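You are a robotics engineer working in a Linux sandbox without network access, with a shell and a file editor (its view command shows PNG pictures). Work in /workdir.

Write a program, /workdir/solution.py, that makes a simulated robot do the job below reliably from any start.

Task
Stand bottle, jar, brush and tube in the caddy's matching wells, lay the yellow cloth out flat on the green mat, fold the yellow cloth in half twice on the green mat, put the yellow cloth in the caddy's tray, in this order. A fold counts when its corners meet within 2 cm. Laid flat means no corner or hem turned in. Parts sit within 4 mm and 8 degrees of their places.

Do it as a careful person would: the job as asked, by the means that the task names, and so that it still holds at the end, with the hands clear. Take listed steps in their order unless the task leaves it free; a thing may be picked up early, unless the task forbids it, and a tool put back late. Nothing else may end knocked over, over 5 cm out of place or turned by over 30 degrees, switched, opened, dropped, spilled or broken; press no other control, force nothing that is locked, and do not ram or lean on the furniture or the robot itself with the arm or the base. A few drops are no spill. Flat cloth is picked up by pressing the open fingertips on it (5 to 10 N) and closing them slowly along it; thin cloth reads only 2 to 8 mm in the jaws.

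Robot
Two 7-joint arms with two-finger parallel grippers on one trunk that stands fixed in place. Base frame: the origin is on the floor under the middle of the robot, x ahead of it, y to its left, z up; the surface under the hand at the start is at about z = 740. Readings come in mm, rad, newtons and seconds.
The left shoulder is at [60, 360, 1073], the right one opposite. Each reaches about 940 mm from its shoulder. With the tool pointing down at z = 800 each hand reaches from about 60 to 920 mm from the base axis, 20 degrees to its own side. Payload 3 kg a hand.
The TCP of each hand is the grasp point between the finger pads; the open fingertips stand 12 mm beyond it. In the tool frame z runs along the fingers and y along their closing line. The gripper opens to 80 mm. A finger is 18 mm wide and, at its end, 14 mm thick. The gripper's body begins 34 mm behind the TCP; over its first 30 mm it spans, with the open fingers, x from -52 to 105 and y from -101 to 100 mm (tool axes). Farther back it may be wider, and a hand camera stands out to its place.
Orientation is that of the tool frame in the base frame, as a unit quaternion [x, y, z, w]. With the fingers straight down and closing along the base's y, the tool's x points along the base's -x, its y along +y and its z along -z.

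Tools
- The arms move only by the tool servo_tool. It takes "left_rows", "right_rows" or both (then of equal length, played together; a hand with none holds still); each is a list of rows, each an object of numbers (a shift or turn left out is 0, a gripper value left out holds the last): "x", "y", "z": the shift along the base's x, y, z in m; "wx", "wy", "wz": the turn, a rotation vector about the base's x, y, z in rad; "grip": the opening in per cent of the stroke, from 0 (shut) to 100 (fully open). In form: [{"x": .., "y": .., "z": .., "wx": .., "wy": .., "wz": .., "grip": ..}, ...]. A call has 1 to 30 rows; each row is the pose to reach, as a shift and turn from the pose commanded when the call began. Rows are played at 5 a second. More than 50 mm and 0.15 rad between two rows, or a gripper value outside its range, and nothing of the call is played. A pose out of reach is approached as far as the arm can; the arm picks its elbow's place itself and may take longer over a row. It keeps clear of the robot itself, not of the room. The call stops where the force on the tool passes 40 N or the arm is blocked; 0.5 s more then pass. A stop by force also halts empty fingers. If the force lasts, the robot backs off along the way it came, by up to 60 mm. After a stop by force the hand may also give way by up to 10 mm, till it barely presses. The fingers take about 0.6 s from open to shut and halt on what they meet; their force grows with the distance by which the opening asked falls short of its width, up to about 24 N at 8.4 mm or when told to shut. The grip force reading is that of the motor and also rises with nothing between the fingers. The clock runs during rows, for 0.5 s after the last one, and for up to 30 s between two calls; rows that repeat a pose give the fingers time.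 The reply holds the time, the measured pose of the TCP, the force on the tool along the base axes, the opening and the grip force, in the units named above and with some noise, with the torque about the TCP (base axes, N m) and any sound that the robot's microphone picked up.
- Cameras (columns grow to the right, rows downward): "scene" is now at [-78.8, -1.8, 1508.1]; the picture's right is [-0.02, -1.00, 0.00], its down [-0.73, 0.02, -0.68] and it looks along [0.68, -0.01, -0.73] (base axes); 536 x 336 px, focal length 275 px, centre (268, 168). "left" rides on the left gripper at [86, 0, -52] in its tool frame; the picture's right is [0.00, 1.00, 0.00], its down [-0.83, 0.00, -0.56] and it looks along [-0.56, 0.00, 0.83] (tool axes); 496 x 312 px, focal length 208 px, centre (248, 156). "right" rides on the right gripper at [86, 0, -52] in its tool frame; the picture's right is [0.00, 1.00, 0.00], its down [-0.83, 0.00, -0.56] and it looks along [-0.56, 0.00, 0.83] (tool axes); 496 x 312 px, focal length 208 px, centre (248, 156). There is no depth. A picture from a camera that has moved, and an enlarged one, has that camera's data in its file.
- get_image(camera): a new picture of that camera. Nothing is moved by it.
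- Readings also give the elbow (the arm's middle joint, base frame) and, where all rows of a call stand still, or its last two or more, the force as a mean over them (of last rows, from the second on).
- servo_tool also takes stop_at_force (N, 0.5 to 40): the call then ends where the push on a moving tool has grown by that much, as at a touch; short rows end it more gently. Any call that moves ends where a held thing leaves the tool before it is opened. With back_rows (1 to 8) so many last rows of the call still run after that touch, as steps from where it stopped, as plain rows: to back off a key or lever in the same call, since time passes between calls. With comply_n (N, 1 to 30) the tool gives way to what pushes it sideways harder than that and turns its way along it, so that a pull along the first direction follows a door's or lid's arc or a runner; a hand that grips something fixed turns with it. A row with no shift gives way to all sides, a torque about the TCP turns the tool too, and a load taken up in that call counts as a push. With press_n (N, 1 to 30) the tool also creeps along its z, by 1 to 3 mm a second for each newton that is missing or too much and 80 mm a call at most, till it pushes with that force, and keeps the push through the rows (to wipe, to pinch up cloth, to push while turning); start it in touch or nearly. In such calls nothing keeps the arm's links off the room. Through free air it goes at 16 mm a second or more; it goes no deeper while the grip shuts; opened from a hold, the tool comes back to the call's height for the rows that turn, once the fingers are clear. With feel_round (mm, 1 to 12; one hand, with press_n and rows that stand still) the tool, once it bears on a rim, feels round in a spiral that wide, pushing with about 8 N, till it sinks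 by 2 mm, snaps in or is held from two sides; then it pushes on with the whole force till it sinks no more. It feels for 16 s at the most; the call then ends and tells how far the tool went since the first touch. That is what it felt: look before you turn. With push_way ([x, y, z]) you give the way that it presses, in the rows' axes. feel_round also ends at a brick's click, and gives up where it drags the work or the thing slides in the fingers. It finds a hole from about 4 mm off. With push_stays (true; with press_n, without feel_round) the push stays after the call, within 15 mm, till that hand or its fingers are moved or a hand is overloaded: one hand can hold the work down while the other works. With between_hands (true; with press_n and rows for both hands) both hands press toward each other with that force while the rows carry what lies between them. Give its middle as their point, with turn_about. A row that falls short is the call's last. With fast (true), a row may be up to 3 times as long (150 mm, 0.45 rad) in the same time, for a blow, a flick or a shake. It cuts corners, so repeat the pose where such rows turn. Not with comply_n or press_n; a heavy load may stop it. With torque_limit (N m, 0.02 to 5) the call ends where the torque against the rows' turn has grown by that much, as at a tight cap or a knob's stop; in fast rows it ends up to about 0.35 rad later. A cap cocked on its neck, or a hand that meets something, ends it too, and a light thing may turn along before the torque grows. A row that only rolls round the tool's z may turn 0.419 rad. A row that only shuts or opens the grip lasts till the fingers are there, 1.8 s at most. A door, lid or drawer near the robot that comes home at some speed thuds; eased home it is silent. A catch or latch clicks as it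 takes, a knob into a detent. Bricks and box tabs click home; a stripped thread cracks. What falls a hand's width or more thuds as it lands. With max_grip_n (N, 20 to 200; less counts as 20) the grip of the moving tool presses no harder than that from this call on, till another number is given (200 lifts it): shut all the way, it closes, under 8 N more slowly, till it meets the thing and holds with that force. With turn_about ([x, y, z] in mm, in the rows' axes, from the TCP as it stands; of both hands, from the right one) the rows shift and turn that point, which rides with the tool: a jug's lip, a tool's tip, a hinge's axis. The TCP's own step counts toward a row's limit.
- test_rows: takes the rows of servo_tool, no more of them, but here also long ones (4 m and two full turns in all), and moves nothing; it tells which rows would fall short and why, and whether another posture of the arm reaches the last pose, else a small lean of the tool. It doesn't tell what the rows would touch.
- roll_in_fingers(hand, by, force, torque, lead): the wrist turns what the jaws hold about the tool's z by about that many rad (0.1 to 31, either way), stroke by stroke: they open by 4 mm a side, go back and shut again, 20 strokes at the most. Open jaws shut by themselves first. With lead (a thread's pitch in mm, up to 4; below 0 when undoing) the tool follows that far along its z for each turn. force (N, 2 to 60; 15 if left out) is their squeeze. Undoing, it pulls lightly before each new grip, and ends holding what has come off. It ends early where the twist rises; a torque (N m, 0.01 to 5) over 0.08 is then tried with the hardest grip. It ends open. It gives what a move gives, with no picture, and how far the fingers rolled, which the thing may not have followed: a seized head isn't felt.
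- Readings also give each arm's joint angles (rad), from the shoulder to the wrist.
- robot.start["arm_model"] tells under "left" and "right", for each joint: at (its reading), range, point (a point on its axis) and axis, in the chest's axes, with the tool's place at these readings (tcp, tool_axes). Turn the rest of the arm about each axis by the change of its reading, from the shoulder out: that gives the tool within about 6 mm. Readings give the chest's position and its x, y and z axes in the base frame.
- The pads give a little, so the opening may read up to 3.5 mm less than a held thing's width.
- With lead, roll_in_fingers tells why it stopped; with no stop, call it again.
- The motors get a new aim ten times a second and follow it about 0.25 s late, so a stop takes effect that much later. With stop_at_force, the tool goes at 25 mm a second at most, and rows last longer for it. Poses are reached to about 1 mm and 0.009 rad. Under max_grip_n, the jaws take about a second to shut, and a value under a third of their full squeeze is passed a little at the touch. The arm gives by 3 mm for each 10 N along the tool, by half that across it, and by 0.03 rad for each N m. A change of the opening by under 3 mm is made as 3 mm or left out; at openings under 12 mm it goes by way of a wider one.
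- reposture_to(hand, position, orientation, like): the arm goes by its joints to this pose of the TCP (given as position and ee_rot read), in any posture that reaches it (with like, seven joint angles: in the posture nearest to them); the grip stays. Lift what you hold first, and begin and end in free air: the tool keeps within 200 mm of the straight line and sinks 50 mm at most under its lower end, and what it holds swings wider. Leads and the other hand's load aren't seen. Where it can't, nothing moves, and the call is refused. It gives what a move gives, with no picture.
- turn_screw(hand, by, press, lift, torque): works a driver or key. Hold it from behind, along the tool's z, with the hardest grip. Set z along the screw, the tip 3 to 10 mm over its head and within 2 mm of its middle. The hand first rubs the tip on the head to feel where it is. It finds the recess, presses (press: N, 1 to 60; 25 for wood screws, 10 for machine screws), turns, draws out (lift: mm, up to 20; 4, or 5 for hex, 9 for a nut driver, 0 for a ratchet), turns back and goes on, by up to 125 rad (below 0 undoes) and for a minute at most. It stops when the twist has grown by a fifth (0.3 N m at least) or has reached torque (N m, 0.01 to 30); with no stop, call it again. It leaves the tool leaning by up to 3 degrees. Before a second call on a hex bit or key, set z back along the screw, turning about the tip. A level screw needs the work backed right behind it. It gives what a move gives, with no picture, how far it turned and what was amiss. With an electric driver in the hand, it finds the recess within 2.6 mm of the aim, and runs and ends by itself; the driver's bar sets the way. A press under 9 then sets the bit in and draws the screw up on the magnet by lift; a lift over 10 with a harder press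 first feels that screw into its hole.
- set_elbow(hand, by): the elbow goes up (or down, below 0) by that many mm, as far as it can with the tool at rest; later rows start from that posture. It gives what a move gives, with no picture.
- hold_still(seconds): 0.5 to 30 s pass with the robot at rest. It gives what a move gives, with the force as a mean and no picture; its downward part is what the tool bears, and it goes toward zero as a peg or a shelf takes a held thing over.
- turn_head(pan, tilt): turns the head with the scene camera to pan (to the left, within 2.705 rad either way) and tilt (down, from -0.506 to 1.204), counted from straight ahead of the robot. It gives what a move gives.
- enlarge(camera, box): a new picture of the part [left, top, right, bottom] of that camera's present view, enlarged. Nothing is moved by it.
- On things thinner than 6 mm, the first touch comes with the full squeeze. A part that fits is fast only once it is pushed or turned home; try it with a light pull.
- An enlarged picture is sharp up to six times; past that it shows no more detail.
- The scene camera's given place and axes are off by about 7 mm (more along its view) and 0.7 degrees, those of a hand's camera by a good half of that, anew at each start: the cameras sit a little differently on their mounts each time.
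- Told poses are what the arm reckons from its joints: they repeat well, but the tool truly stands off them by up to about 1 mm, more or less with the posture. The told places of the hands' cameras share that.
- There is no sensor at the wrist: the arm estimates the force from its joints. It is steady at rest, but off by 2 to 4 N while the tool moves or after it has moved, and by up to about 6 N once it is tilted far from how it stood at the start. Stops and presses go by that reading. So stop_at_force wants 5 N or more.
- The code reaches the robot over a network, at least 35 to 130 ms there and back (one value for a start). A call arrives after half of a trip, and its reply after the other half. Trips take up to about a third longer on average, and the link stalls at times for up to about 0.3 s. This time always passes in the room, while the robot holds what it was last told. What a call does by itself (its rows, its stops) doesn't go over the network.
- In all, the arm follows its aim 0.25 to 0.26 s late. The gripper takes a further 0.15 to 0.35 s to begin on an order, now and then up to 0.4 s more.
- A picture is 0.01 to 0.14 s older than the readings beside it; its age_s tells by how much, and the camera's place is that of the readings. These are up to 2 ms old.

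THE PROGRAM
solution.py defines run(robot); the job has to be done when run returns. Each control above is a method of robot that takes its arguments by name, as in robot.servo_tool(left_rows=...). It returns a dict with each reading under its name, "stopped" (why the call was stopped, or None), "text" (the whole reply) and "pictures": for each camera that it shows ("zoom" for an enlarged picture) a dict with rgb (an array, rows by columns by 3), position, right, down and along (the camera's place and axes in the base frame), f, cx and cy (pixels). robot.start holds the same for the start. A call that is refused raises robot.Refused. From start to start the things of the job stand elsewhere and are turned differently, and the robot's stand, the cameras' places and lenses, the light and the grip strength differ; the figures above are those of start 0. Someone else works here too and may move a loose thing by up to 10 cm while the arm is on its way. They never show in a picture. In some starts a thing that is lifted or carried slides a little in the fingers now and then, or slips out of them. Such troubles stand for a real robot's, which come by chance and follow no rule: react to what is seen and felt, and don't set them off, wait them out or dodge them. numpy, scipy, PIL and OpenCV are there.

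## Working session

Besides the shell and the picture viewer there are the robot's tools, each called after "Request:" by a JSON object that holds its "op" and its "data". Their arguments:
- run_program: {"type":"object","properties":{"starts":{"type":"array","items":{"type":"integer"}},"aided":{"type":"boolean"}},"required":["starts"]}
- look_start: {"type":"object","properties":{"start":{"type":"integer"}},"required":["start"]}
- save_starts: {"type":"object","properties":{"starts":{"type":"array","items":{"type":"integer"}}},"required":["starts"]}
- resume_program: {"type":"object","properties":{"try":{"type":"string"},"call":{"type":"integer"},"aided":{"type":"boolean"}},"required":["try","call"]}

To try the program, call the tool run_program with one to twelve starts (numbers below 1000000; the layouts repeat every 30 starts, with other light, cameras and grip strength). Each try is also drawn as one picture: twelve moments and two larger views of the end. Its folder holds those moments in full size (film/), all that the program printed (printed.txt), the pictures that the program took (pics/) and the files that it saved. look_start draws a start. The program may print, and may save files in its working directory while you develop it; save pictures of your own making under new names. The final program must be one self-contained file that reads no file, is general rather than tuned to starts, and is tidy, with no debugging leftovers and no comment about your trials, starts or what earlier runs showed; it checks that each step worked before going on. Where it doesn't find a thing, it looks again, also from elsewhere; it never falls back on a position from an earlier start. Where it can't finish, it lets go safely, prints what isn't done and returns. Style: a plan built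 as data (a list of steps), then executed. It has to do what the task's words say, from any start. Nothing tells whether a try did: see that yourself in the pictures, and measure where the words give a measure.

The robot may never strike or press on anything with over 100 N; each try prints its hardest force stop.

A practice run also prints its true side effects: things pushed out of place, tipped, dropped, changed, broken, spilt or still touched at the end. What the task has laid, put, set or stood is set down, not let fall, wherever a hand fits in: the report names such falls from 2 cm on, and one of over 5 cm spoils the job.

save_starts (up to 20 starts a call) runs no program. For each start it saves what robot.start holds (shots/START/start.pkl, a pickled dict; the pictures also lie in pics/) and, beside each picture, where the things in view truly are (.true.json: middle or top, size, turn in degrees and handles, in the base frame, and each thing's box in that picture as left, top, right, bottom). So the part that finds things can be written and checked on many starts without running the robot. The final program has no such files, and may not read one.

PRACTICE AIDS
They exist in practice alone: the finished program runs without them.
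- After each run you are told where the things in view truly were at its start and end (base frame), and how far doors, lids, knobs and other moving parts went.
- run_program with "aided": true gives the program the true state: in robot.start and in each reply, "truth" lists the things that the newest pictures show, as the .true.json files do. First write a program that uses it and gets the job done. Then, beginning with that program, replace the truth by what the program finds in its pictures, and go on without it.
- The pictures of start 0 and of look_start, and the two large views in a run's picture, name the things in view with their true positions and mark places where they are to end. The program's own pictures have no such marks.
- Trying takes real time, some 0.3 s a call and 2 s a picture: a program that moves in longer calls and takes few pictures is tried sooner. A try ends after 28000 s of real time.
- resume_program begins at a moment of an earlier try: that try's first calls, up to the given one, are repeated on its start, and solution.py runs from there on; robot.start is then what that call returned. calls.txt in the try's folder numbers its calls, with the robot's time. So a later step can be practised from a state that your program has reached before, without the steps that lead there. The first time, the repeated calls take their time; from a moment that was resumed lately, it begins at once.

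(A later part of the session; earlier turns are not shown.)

```bash
cd /workdir; wc -l src/*.py; cat src/10_base.py
```

```text
  381 src/10_base.py
  307 src/20_see.py
  396 src/30_items.py
  157 src/40_shape.py
  286 src/50_hold.py
  330 src/60_fold.py
   69 src/90_run.py
 1926 total
"""Stands four things in a caddy's wells, then spreads a cloth on a mat, folds it twice and lays it in the tray.

Lengths are in mm and angles in rad, in the base frame. A pose is (x, y, z, lean x, lean y, yaw): the fingers
point down, are turned by the yaw (0: closing along y, camera towards the robot) and then lean that way.
"""
from contextlib import suppress
from dataclasses import dataclass, replace
from functools import cached_property, partial
from itertools import islice, product
from typing import Callable

import cv2
import numpy as np
from scipy import ndimage, optimize
from scipy.spatial.transform import Rotation

LEFT, RIGHT = "left", "right"
HANDS = (LEFT, RIGHT)
OTHER = {LEFT: RIGHT, RIGHT: LEFT}
UP = np.array([0.0, 0.0, 1.0])
TABLE = 740.0
FINGERTIP = 12.0
STROKE = 80.0
SHOULDER = {LEFT: np.array([60.0, 360.0, 1073.0]), RIGHT: np.array([60.0, -360.0, 1073.0])}
PARKING = {LEFT: (450.0, 400.0, 1050.0), RIGHT: (480.0, -450.0, 1050.0)}
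YAW_RANGE = {LEFT: (-3.45, 1.9), RIGHT: (-1.9, 3.45)}
FINGERS_DOWN = Rotation.from_quat([0, 1, 0, 0])


class Setback(Exception):
    """A step went otherwise than meant; it may be tried again."""


# ---------------------------------------------------------------- geometry

def unit(vector):
    return np.asarray(vector, float) / (np.linalg.norm(vector, axis=-1, keepdims=True) + 1e-9)


def heading(vector):
    return float(np.arctan2(vector[1], vector[0]))


def towards(angle):
    return np.array([np.cos(angle), np.sin(angle), 0.0])


def wrapped(angle):
    return (angle + np.pi) % (2 * np.pi) - np.pi


def level(point, z):
    return np.array([point[0], point[1], z], float)


def apart(a, b):
    """The distance of two points as seen from above."""
    return float(np.hypot(a[0] - b[0], a[1] - b[1]))


def pose(point, yaw, lean=0.0, lean_heading=0.0):
    return np.r_[point, lean * towards(lean_heading)[:2], yaw]


def shifted(p, shift):
    return np.r_[p[:3] + shift, p[3:]]


def rotation(p):
    return Rotation.from_rotvec([p[4], -p[3], 0]) * Rotation.from_euler("z", p[5]) * FINGERS_DOWN


def bearing(hand, point):
    return heading(np.asarray(point)[:2] - SHOULDER[hand][:2])


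def within_reach(hand, p, spare=19.0):
    """The wrist lies 207 mm behind the TCP and 88 mm to its side, at most 719 mm from the shoulder."""
    axis = rotation(p).apply(UP)
    arm = p[:3] - 207 * axis - SHOULDER[hand]
    along = arm @ axis
    return np.hypot(np.linalg.norm(arm - along * axis) - 88, along) < 719 - spare


def reaching(hand, p):
    """The pose, with the fingers leant away from the shoulder as little as the arm needs to get there."""
    for lean in np.arange(0, 1.2, 0.03):
        leant = p + pose(np.zeros(3), 0.0, lean, bearing(hand, p))
        if within_reach(hand, leant):
            return leant
    raise Setback(f"a place is beyond the reach of the {hand} hand")


def yaw_choices(hand, point, yaw, period=2 * np.pi):
    """The turns that equal the yaw up to the period and that the wrist can make at this point."""
    low, high = bearing(hand, point) + np.array(YAW_RANGE[hand])
    return [y for y in yaw + period * np.arange(-5, 6) if low <= y <= high]


@dataclass
class Frame:
    """A level frame: u runs along its heading, v to the left of that, heights count from the table."""
    origin: np.ndarray
    angle: float

    @property
    def u(self):
        return towards(self.angle)

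    @property
    def v(self):
        return towards(self.angle + np.pi / 2)

    def at(self, u, v, height=0.0):
        u, v, height = (np.asarray(a, float)[..., None] for a in (u, v, height))
        return level(self.origin, TABLE) + u * self.u + v * self.v + height * UP

    def local(self, point):
        offset = np.asarray(point)[..., :2] - self.origin[:2]
        return np.stack([offset @ self.u[:2], offset @ self.v[:2]], -1)


# ---------------------------------------------------------------- arms

class Arms:
    """Moves the hands along paths of poses and keeps the newest readings."""

    def __init__(self, robot):
        self.robot = robot
        self.readings = robot.start
        self.yaw = {hand: 0.0 for hand in HANDS}
        self.grip_limit = 200

    def position(self, hand):
        return np.array(self.readings[f"{hand}_position"], float)

    def rotation(self, hand):
        return Rotation.from_quat(self.readings[f"{hand}_ee_rot"])

    def width(self, hand):
        return self.readings[f"{hand}_gripper_width"]

    def squeeze(self, hand):
        return self.readings[f"{hand}_grip_force"]

    def force(self, hand):
        return np.array(self.readings[f"{hand}_wrist_force"], float)

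    def height(self, hand):
        return self.position(hand)[2] - TABLE

    def span(self):
        return apart(*map(self.position, HANDS))

    def holds(self, hand):
        return self.width(hand) > 0.7 and self.squeeze(hand) > 2

    def pose(self, hand):
        axis = self.rotation(hand).apply(UP)
        p = pose(self.position(hand), 0.0, np.arccos(np.clip(-axis[2], -1, 1)), heading(axis))
        upright = Rotation.from_rotvec([-p[4], p[3], 0]) * self.rotation(hand) * FINGERS_DOWN.inv()
        p[5] = self.yaw[hand] + wrapped(upright.as_rotvec()[2] - self.yaw[hand])
        return p

    def play(self, rows, **options):
        """One call of servo_tool; gives the reason of a stop, or None."""
        self.readings = self.robot.servo_tool(**{f"{hand}_rows": r for hand, r in rows.items()}, **options)
        trace(self, rows, options)  #D
        return self.readings["stopped"]

    def jaws(self, openings, **options):
        """Goes through the openings (mm; one or a list for each hand) without moving the arms."""
        return self.play({hand: [{"grip": float(100 * w / STROKE)} for w in np.atleast_1d(widths)]
                          for hand, widths in openings.items()}, **options)

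    def rest(self, seconds):
        self.readings = self.robot.hold_still(seconds=seconds)

    def is_twisted(self, hand):
        """Whether the upper arm or the forearm has rolled far from the plain posture."""
        angles = self.readings[f"{hand}_joint angles"]
        return abs(angles[2]) > 0.45 or abs(angles[4]) > 1.5

    def reposture(self, hand, p):
        """Takes an arm to a pose by its joints, in the plain posture if there is one. Only in free air."""
        plain = [bearing(hand, p), 0.0, 0.0, 2.1, 0.0, 1.0, float(bearing(hand, p) - p[5])]
        with suppress(self.robot.Refused):
            self.readings = self.robot.reposture_to(hand=hand, position=p[:3].tolist(),
                                                    orientation=rotation(p).as_quat().tolist(), like=plain)
            self.yaw[hand] = p[5]
        log(" unwound", hand, self.readings["time"], np.array(self.readings[f"{hand}_joint angles"]))  #D

    def unwind(self, hand):
        if self.is_twisted(hand):
            self.reposture(hand, self.pose(hand))

    def move(self, paths, step=45.0, gently=False, dwell=0, opening=None, may_stop=False, **options):
        """Leads each hand through its poses, by at most step mm a row. Gives the reason of a stop, or None."""
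        ways = {hand: np.vstack([self.pose(hand), np.atleast_2d(path)]) for hand, path in paths.items()}
        costs = np.max([[self._rows_needed(a, b, step) for a, b in zip(way, way[1:])] for way in ways.values()], 0)
        marks = np.r_[0, np.cumsum(costs)]
        count = int(np.ceil(marks[-1])) + (3 if gently else 0)
        speeds = np.minimum(np.minimum(np.arange(count) + 1, count - np.arange(count)), 4 if gently else 1)
        times = marks[-1] * np.r_[0, np.cumsum(speeds) / speeds.sum(), [1] * dwell]
        samples = {hand: np.stack([np.interp(times, marks, column) for column in way.T], 1)
                   for hand, way in ways.items()}
        return self.follow(samples, opening, may_stop, **options)

    def follow(self, samples, opening=None, may_stop=False, **options):
        """Plays one row for each pose but the first, which is where the hand stands."""
        for first in range(0, max(map(len, samples.values())) - 1, 30):
            parts = {hand: np.array(poses[first:first + 31]) for hand, poses in samples.items()}
            stop = self.play({hand: [self._row(poses[0], p, (opening or {}).get(hand)) for p in poses[1:]]
                              for hand, poses in parts.items()}, **options)
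            for hand, poses in parts.items():
                self._follow_yaw(hand, poses)
            if stop and may_stop:
                return stop
            if stop or not all(self._is_at(hand, poses[-1]) for hand, poses in parts.items()):
                raise Setback(stop or "an arm fell short of its aim")
        return None

    def shift(self, hands, shift, **options):
        return self.move({hand: shifted(self.pose(hand), shift) for hand in hands}, **options)

    def _is_at(self, hand, p):
        turn = (self.rotation(hand) * rotation(p).inv()).magnitude()
        return np.linalg.norm(self.position(hand) - p[:3]) < 12 and turn < 0.1

    def _follow_yaw(self, hand, poses):
        misfits = [np.linalg.norm(p[:3] - self.position(hand))
                   + 300 * (self.rotation(hand) * rotation(p).inv()).magnitude() for p in poses]
        self.yaw[hand] = poses[int(np.argmin(misfits)), 5]

    @staticmethod
    def _rows_needed(a, b, step):
        turn = 20 * max((rotation(p + (b - a) / 20) * rotation(p).inv()).magnitude() for p in (a, (a + b) / 2, b))
        return max(np.linalg.norm(b[:3] - a[:3]) / step, turn / 0.14, 1e-3)

    @staticmethod
    def _row(start, p, opening):
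        change = np.r_[(p[:3] - start[:3]) / 1000, (rotation(p) * rotation(start).inv()).as_rotvec()]
        row = dict(zip(("x", "y", "z", "wx", "wy", "wz"), map(float, change)))
        if opening is not None:
            row["grip"] = float(100 * opening / STROKE)
        return row


# ---------------------------------------------------------------- pictures

class View:
    """A picture with its camera."""

    def __init__(self, picture, shift=0.0, white=None):
        self.rgb = np.asarray(picture["rgb"], np.float32)
        self.white = self._brightest_tone() if white is None else white
        self.position = np.array(picture["position"], float) + shift
        self.axes = np.array([picture["right"], picture["down"], picture["along"]], float)
        self.focal = picture["f"]
        self.centre = np.array([picture["cx"], picture["cy"]], float)
        self.hidden = np.zeros(self.rgb.shape[:2], np.float32)

    def _brightest_tone(self):
        light = self.rgb.sum(2)
        low, high = np.percentile(light, [85, 97])
        return np.median(self.rgb[(light >= low) & (light <= high)], 0)

    @cached_property
    def tones(self):
        """Logarithms, against white, of each pixel's lightness, of red over green and of blue over green."""
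        r, g, b = np.moveaxis(np.log((cv2.GaussianBlur(self.rgb, (0, 0), 0.6) + 6) / (self.white + 6)), -1, 0)
        return np.dstack([(r + g + b) / 3, r - g, b - g]).astype(np.float32)

    def likeness(self, tone):
        """How well each pixel fits a tone, from 0 to 1."""
        shaded, lit, spread = np.array(tone, np.float32)
        offset, way = (self.tones - shaded) / spread, (lit - shaded) / spread
        nearest = np.clip(offset @ way / (way @ way), 0, 1)[..., None] * way
        return np.exp(-0.5 * ((offset - nearest) ** 2).sum(2))

    def project(self, points):
        seen = (np.asarray(points, float) - self.position) @ self.axes.T
        return self.centre + self.focal * seen[..., :2] / np.maximum(seen[..., 2:], 1.0)

    def rays(self, pixels):
        slopes = (np.asarray(pixels, float) - self.centre) / self.focal
        return np.concatenate([slopes, np.ones_like(slopes[..., :1])], -1) @ self.axes

    def on_level(self, pixels, z):
        rays = self.rays(pixels)
        return self.position + rays * (z - self.position[2]) / rays[..., 2:]

    def sample(self, image, points, outside=0.0):
        """The image's values where a grid of points shows in it."""
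        pixels = (self.project(points) - 0.5).astype(np.float32)
        return cv2.remap(image, pixels[..., 0], pixels[..., 1], cv2.INTER_LINEAR, borderValue=(outside,) * 4)

    def hide(self, points):
        """Marks what lies behind the hull of the points as not shown."""
        if ((points - self.position) @ self.axes[2]).min() > 20:
            cv2.fillConvexPoly(self.hidden, cv2.convexHull(self.project(points).astype(np.int32)), 1.0)

    def shows(self, points):
        return self.sample(self.hidden, points, outside=1.0) < 0.01


class Grid:
    """A square raster in a level frame, for pictures that are redrawn as seen from straight above."""

    def __init__(self, frame, half, cell):
        self.frame, self.cell = frame, cell
        self.steps = np.arange(-half, half + cell / 2, cell)

    def points(self, height):
        return self.frame.at(*np.meshgrid(self.steps, self.steps), height)

    def place(self, column_row, height=0.0):
        u, v = np.moveaxis(self.steps[0] + self.cell * np.asarray(column_row, float), -1, 0)
        return self.frame.at(u, v, height)


class Cameras:
    """Takes pictures, and corrects each hand camera's place by where it sees the finger pads."""

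    PADS_APART = 94.0
    PADS_MIDDLE = np.array([-2.6, 0.2, 3.6])

    def __init__(self, arms):
        self.arms = arms
        self.error = {hand: np.zeros(3) for hand in HANDS}
        self.white = {}

    def look(self, camera, around=None):
        """A picture; enlarged to the given points, if there are any."""
        shift = self.arms.rotation(camera).apply(self.error[camera]) if camera in HANDS else 0.0
        view = View(self.arms.robot.get_image(camera=camera)["pictures"][camera], shift, self.white.get(camera))
        if around is not None:
            pixels, size = view.project(around), view.rgb.shape[1::-1]
            box = np.r_[np.clip(pixels.min(0), 0, np.subtract(size, 20)), np.clip(pixels.max(0), 20, size)]
            reply = self.arms.robot.enlarge(camera=camera, box=[int(b) for b in box])
            view = View(reply["pictures"]["zoom"], shift, view.white)
        for hand in HANDS:
            self._hide_fingers(view, hand)
        keep(self.arms, camera, view)  #D
        return view

    def calibrate(self, hand):
        """The jaws have to be open, before a ground that is lighter than the pads, with the table in view."""
        self.error[hand] = np.zeros(3)
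        self.white.pop(hand, None)
        view = self.look(hand)
        light = cv2.GaussianBlur(view.rgb.max(2), (0, 0), 0.7)
        middles, areas = [], []
        for left, right in ((95, 200), (296, 400)):
            part = light[190:305, left:right]
            dark = ndimage.binary_opening(part < 1.3 * np.percentile(part, 5) + 22, np.ones((3, 3)))
            rows, columns = np.nonzero(largest_patch(dark))
            middles.append([columns.mean() + left + 0.5, rows.mean() + 190.5])
            areas.append(len(rows))
        rays = view.rays(middles)
        seen = view.position + rays.mean(0) * self.PADS_APART / np.linalg.norm(rays[0] - rays[1])
        error = self.PADS_MIDDLE - self.arms.rotation(hand).inv().apply(seen - self.arms.position(hand))
        shapes = np.array(areas) / (middles[1][0] - middles[0][0]) ** 2
        log("error", hand, error, shapes * 1000)  #D
        if np.linalg.norm(error) > 22 or shapes.min() < 0.034 or shapes.max() > 0.05:
            raise Setback(f"the {hand} camera does not show the finger pads clearly")
        self.error[hand], self.white[hand] = error, view.white

    def _hide_fingers(self, view, hand):
        gap = self.arms.width(hand) / 2
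        for side in (-1, 1):
            tip = [(x, side * (gap + y), FINGERTIP + 2) for x in (-11, 11) for y in (-2, 17)]
            root = [(x, side * (gap + y), -30) for x in (-20, 24) for y in (-2, 40)]
            view.hide(self.arms.position(hand) + self.arms.rotation(hand).apply(tip + root))


def largest_patch(mask):
    labels, count = ndimage.label(mask)
    return labels == 1 + np.argmax(np.bincount(labels.ravel(), minlength=2)[1:]) if count else mask
```

```bash
cd /workdir; cat src/50_hold.py
```

```text
# ---------------------------------------------------------------- holding the cloth

AHEAD, LEFTWARD = towards(0.0), towards(np.pi / 2)
SINGLE_PLEAT, DOUBLE_PLEAT = (0.7, 2.8), (2.8, 5.5)
STROKE_PRESS, STROKE_LIFT, STROKE_OPENING, ANCHOR_SINK = 6.0, 0.5, 44.0, 4.0
ASTRIDE = Grasp(np.pi / 4, 21.5, (21.5, 21.5), 40.0, (0.12, 0.12))
CURTAIN = replace(ASTRIDE, slant=0.58)
LONG_CREASE = Grasp(0.0, 16.0, (-3.5, 0.0), 50.0, (0.0, 0.0))
SHORT_CREASE = Grasp(0.0, 13.0, (-6.5, -6.5), 70.0, (0.1, 0.36), (0.12, 0.05), widths=DOUBLE_PLEAT)


def edge_between(corners):
    return Frame(corners[LEFT], heading(corners[RIGHT] - corners[LEFT]))


def abreast(frame, span, profile):
    """Ways for both hands, on either side of the frame's origin, through (v, height) pairs."""
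    return {hand: [frame.at(SIDEWAYS[hand] * span / 2, v, height) for v, height in profile] for hand in HANDS}


def arc(start, end, height):
    """Stations from one frame to another."""
    turn = wrapped(end.angle - start.angle)
    return [(Frame(start.origin + t * (end.origin - start.origin), start.angle + t * turn), height)
            for t in np.linspace(0, 1, 7)]


class Holding:
    """Pinches the cloth up from the table, carries it and lets it go."""

    def __init__(self, bench):
        self.bench, self.arms, self.cameras = bench, bench.arms, bench.cameras
        self.held = {}

    def look(self, hand, near, half, cell=1.0):
        view = self.cameras.look(hand)
        true_cloth(self.bench.mat, sys._getframe(1).f_code.co_name.strip("<>"))  #D
        return Silhouette(view, near, half, cell)

    def fitted(self, hand, pinch, beside=None, origin=None):
        """The pinch, turned and leant as little as it takes to get there from the origin, clear of all; or None."""
        changes = [(askew, lean) for askew in (0.0, 0.25, -0.25, 0.5, -0.5)
                   for lean in (pinch.lean, 0.0, 0.12, -0.12, 0.24, -0.24, 0.33, -0.36, -0.5)]
        way = [pinch.point] if origin is None else np.linspace(pinch.point, origin, 6)
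        for askew, lean in sorted(changes, key=lambda change: 1.5 * abs(change[0]) + abs(change[1] - pinch.lean)):
            for yaw in yaw_choices(hand, pinch.point, pinch.yaw + askew):
                choice = replace(pinch, yaw=yaw, lean=lean)
                if all(self._is_feasible(hand, replace(choice, point=point), beside) for point in way):
                    return choice
        return None

    def _is_feasible(self, hand, pinch, beside):
        body, fingers = hand_points(pinch.pose(14), pinch.opening)
        return (within_reach(hand, pinch.pose(14), 4) and self.bench.room(np.vstack([body, fingers])) > 8
                and self.bench.mat.local(pinch.point)[1] > -self.bench.mat_half[1]
                and (beside is None or min(gap_between({hand: pinch.pose(h), OTHER[hand]: beside}) for h in (14, 62)) > 12))

    def pinch(self, pinches, press=10.0):
        """Presses the open fingertips on the cloth and closes them along it. Gives the hands that caught nothing."""
        self._press(pinches, press)
        return self._shut(pinches, press)

    def scoop(self, pinches, press=6.0):
        """The same, but the inner finger stays where it is, and the outer one comes to it."""
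        self._press(pinches, press)
        self._slide_outer_fingers(pinches, lambda p: np.linspace(p.opening, 12, 8), press)
        self.cameras.look("scene"); true_cloth(self.bench.mat, "scooped")  #D
        return self._shut(pinches, press)

    def _slide_outer_fingers(self, pinches, widths, press):
        rows = {hand: [dict(zip("xyz", map(float, (width - self.arms.width(hand)) / 2000 * p.outward)),
                            grip=float(100 * width / STROKE)) for width in widths(p)] for hand, p in pinches.items()}
        self.arms.play(rows, press_n=press)

    def _press(self, pinches, press):
        openings = {hand: p.opening for hand, p in pinches.items()}
        self.arms.move({hand: p.pose(42) for hand, p in pinches.items()}, step=20, opening=openings)
        self.arms.move({hand: p.pose(22) for hand, p in pinches.items()}, step=5, stop_at_force=15, may_stop=True)
        self.arms.jaws({hand: [opening] * 6 for hand, opening in openings.items()}, press_n=press)

    def _shut(self, pinches, press):
        zs = [self.arms.height(hand) for hand in pinches]  #D
        self.arms.jaws({hand: [0, 0] for hand in pinches}, press_n=press, max_grip_n=20)
        self.arms.shift(pinches, 10 * UP, step=5, may_stop=True)
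        self.arms.jaws({hand: [0, 0] for hand in pinches}, max_grip_n=200)
        self.cameras.look("scene"); true_cloth(self.bench.mat, "pinched")  #D
        for z, (hand, p) in zip(zs, pinches.items()): log(" pinch", hand, self.arms.readings["time"], self.bench.mat.local(p.point), p.opening, "lean", p.lean, "z", z, "w", self.arms.width(hand), self.arms.squeeze(hand), "OK" if self.arms.holds(hand) else "MISS")  #D
        self.held.update({hand: p for hand, p in pinches.items() if self.arms.holds(hand)})
        return [hand for hand in pinches if hand not in self.held]

    def stroke(self, hand, line, start, end, anchors):
        """One hand holds the cloth down at one of the anchors, while the other strokes along a frame's u."""
        outward = SIDEWAYS[hand] * line.u
        ends = (Pinch(line.at(u, 0), line.v, STROKE_OPENING, heading(-outward)) for u in np.linspace(end, start, 12)[:6])
        last = next(filter(None, (self.fitted(hand, pinch, origin=line.at(start, 0)) for pinch in ends)), None)
        if last is None:
            log(" no stroke", hand)  #D
            return
        first = replace(last, point=line.at(start, 0))
        anchor = self._anchor(OTHER[hand], anchors, heading(outward), first.pose(22))
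        log(" stroke", hand, self.bench.mat.local(first.point), self.bench.mat.local(last.point), round(abs(end - start)), round(first.lean, 2), anchor is not None and self.bench.mat.local(anchor), anchor is not None and anchor[3:5] * 10)  #D
        if anchor is None:
            return
        poses, openings = {hand: first.pose(22), OTHER[hand]: anchor}, {hand: STROKE_OPENING, OTHER[hand]: 0}
        self.bench.travel({h: shifted(p, 25 * UP) for h, p in poses.items()}, openings)
        self.arms.move(poses, step=8, stop_at_force=15, may_stop=True)
        self.arms.jaws({h: [opening] * 6 for h, opening in openings.items()}, press_n=STROKE_PRESS)
        self.arms.shift([OTHER[hand]], -ANCHOR_SINK * UP, may_stop=True)
        self.arms.shift([hand], last.point - first.point + STROKE_LIFT * UP, step=8, stop_at_force=22, may_stop=True)
        log("  stroked", *[(self.bench.mat.local(self.arms.position(h)).round().tolist(), round(float(self.arms.height(h)), 1), self.arms.force(h).tolist()) for h in poses])  #D
        self.arms.shift(HANDS, 40 * UP, step=20)
        self.cameras.look("scene"); true_cloth(self.bench.mat, "stroked")  #D

    def _anchor(self, hand, points, yaw, beside):
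        """The pose of a hand whose shut fingers hold down one of the points, clear of the other hand; or None."""
        for point, lean, turn in product(points, (0.0, 0.2, 0.36), (0.0, 0.4, -0.4)):
            for choice in yaw_choices(hand, point, yaw + turn):
                with suppress(Setback):
                    p = reaching(hand, pose(level(point, TABLE + 22), choice, lean, yaw))
                    if (np.hypot(*p[3:5]) < 0.55 and gap_between({hand: p, OTHER[hand]: beside}) > 12
                            and self.bench.room(np.vstack(hand_points(shifted(p, -8 * UP), 0))) > 8):
                        return p
        return None

    def take_tip(self, hand, near, direction):
        """Pinches astride the tip that points that way, further in after each miss."""
        pinch = Pinch(near, direction, STROKE, heading(-direction))
        for attempt in range(3):
            for height, half in ((150, 200), (70, 90))[min(attempt, 1):]:
                self.bench.travel({hand: reaching(hand, pinch.pose(height))})
                cloth = self.look(hand, pinch.point, half)
                pinch = cloth.corner_pinch(cloth.tip(direction), 40 + 6 * attempt, 10 + 3 * attempt)
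                log(" tip", self.bench.mat.local(pinch.point), round(np.degrees(heading(pinch.outward))), round(apart(pinch.point, self.arms.position(OTHER[hand]))))  #D
                pinch = self.fitted(hand, pinch, beside=self.arms.pose(OTHER[hand]))
                if pinch is None:
                    raise Setback("a tip of the cloth lies out of reach")
            if not self.pinch({hand: pinch}):
                return
        raise Setback("a tip of the cloth could not be pinched up")

    def fitted_together(self, pinches):
        pinches = dict(pinches)
        for hand in pinches:
            beside = pinches[OTHER[hand]].pose(14) if OTHER[hand] in pinches else self.arms.pose(OTHER[hand])
            pinches[hand] = self.fitted(hand, pinches[hand], beside)
            if pinches[hand] is None:
                raise Setback("the cloth lies out of reach")
        return pinches

    def take(self, pinches, height, aim, pinch=None, widths=(0, STROKE)):
        """Hovers over the pinches, aims each anew from its picture and pinches; again unless the pleat has such a width."""
        for attempt in range(4):
            hovering = {hand: reaching(hand, p.pose(height)) for hand, p in self.fitted_together(pinches).items()}
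            self.bench.travel(hovering, dict.fromkeys(pinches, 60))
            aimed = {hand: aim(hand, p, attempt) for hand, p in pinches.items()}
            if any(apart(aimed[hand].point, pinches[hand].point) > 35 for hand in aimed):
                raise Setback("the cloth is no longer where it lay")
            (pinch or self.pinch)(self.fitted_together(aimed))
            untidy = [hand for hand in aimed if hand in self.held and not widths[0] < self.arms.width(hand) < widths[1]]
            if untidy:
                log("ACT untidy")  #D
                self.unpinch(untidy)
            pinches = {hand: p for hand, p in aimed.items() if hand not in self.held}
            if not pinches:
                return
        raise Setback("the cloth could not be pinched up")

    def take_edge(self, corners):
        """Pinches astride both corners of an edge."""
        edge = edge_between(corners)

        def aim(hand, pinch, attempt):
            corner = self.look(hand, pinch.point + 30 * pinch.outward, 70, 0.5).corner(-edge.v, SIDEWAYS[hand] * edge.u)
            return ASTRIDE.pinch(hand, edge, corner, 3 * attempt)

        self.take({hand: ASTRIDE.pinch(hand, edge, corner) for hand, corner in corners.items()}, 62, aim)

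    def holding_pose(self, hand, point):
        return reaching(hand, self.held[hand].pose(point[2] - TABLE, point))

    def carry(self, ways, step=40.0):
        """Leads the holding hands through points."""
        self.arms.move({hand: [self.holding_pose(hand, point) for point in way] for hand, way in ways.items()},
                       step=step, gently=True)
        self.check_hold()

    def check_hold(self):
        if not all(self.arms.holds(hand) for hand in self.held):
            raise Setback("the cloth slipped out of the fingers")

    def lead(self, stations, span, step=35.0, grasp=CURTAIN):
        """Leads the edge that both hands hold through stations: each a frame at the edge's middle and a height."""
        paths = {hand: [] for hand in HANDS}
        for edge, height in stations:
            for hand, (point,) in abreast(edge, span, [(0, height)]).items():
                held, aim = self.held[hand], grasp.pinch(hand, edge, point)
                held.yaw, held.lean, held.outward = held.yaw + wrapped(aim.yaw - held.yaw), aim.lean, aim.outward
                paths[hand].append(self.holding_pose(hand, point))
        self.arms.move(paths, step=step, gently=True)
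        self.check_hold()

    def held_edge(self):
        """The frame at the middle between the hands."""
        ends = {hand: self.arms.position(hand) for hand in HANDS}
        return Frame((ends[LEFT] + ends[RIGHT]) / 2, edge_between(ends).angle)

    def swing_round(self, frame):
        """Lifts the edge that both hands hold and swings it round till it lies along the frame's u."""
        edge = self.held_edge()
        self.lead(arc(Frame(edge.at(0, 50), edge.angle), frame, 300), np.clip(self.arms.span(), 185, 220))

    def stretch(self, most):
        """Draws the right hand away from the left till the cloth is taut, and gives their distance."""
        away = unit(level(self.arms.position(RIGHT) - self.arms.position(LEFT), 0))
        farthest = reaching(RIGHT, shifted(self.arms.pose(RIGHT), (most - self.arms.span()) * away))
        self.arms.move({RIGHT: farthest}, step=5, stop_at_force=6, may_stop=True)
        log(" stretch", self.arms.readings["time"], self.arms.span())  #D
        self.check_hold()
        return self.arms.span()

    def flick(self, ways):
        """Goes through the points row by row, quickly and without turning the hands, so that the cloth swings."""
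        samples = {}
        for hand, way in ways.items():
            farthest = max(way, key=lambda point: apart(point, SHOULDER[hand]))
            samples[hand] = [np.r_[point, self.holding_pose(hand, farthest)[3:]] for point in way]
        self.arms.move({hand: poses[0] for hand, poses in samples.items()}, step=25, gently=True)
        self.arms.rest(2.0)
        self.cameras.look("scene"); true_cloth(self.bench.mat, "preflick"); swing_test(self, samples)  #D
        self.arms.follow(samples, fast=True)
        self.check_hold()

    def unpinch(self, hands=HANDS, press=6.0):
        """Sets the fingertips down and spreads the pleats out flat again, outwards, as the jaws open."""
        pinches = {hand: self.held.pop(hand) for hand in hands}
        self.arms.jaws({hand: [0] * 6 for hand in hands}, press_n=press)
        self._slide_outer_fingers(pinches, lambda p: np.linspace(13, min(p.opening + 4, STROKE), 8), press)
        self.arms.shift(hands, 45 * UP, step=15)

    def wipe_off(self, direction, widest=40):
        """Opens the jaws and goes on, so that the rear finger lays the pleat over."""
        for way, rise, opening in ((6, 0, 16), (12, 2, widest), (4 + widest / 2, 8, widest)):
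            ends = {hand: self.arms.position(hand) + way * direction + rise * UP for hand in self.held}
            self.arms.move({hand: self.holding_pose(hand, end) for hand, end in ends.items()},
                           step=8, opening=dict.fromkeys(ends, opening))
        self.arms.shift(self.held, 45 * UP, step=15)
        self.held = {}

    def release(self, *hands):
        self.arms.jaws(dict.fromkeys(hands, 24))
        self.held = {hand: pinch for hand, pinch in self.held.items() if hand not in hands}

    def let_go(self):
        """Puts down on the mat what the hands still hold, and takes them aside."""
        self.held = {hand: pinch for hand, pinch in self.held.items() if self.arms.holds(hand)}
        if self.held and not all(self._is_low_over_mat(hand) for hand in self.held):
            self._bring_over_mat(RIGHT if RIGHT in self.held else LEFT)
        if self.held:
            hands = list(self.held)
            with suppress(Setback):
                self.arms.shift(hands, (min(map(self.arms.height, hands)) - 30) * -UP, step=5, stop_at_force=10)
            self.release(*hands)
            self._rise(hands)
        self.bench.park(*HANDS)

    def _rise(self, hands):
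        """Goes straight up, so that cloth which clings to a finger falls back where it lay."""
        with suppress(Setback):
            self.arms.move({hand: reaching(hand, shifted(self.arms.pose(hand), 330 * UP)) for hand in hands}, dwell=4)

    def _is_low_over_mat(self, hand):
        return self.arms.height(hand) < 70 and self.bench.is_over_mat(self.arms.position(hand))

    def _bring_over_mat(self, hand):
        mat = self.bench.mat
        if OTHER[hand] in self.held:
            self.release(OTHER[hand])
        with suppress(Setback):
            self.bench.park(OTHER[hand])
        for attempt in range(3):
            with suppress(Setback):
                self.held[hand].lean = 0.0
                self.carry({hand: [level(self.arms.position(hand), TABLE + 380 - 60 * attempt), mat.at(-130, 50, 330)]})
                self.carry({hand: [mat.at(-150, 10, 200), mat.at(-190, -90, 50)]})
            if self._is_low_over_mat(hand) or not self.arms.holds(hand):
                return
```

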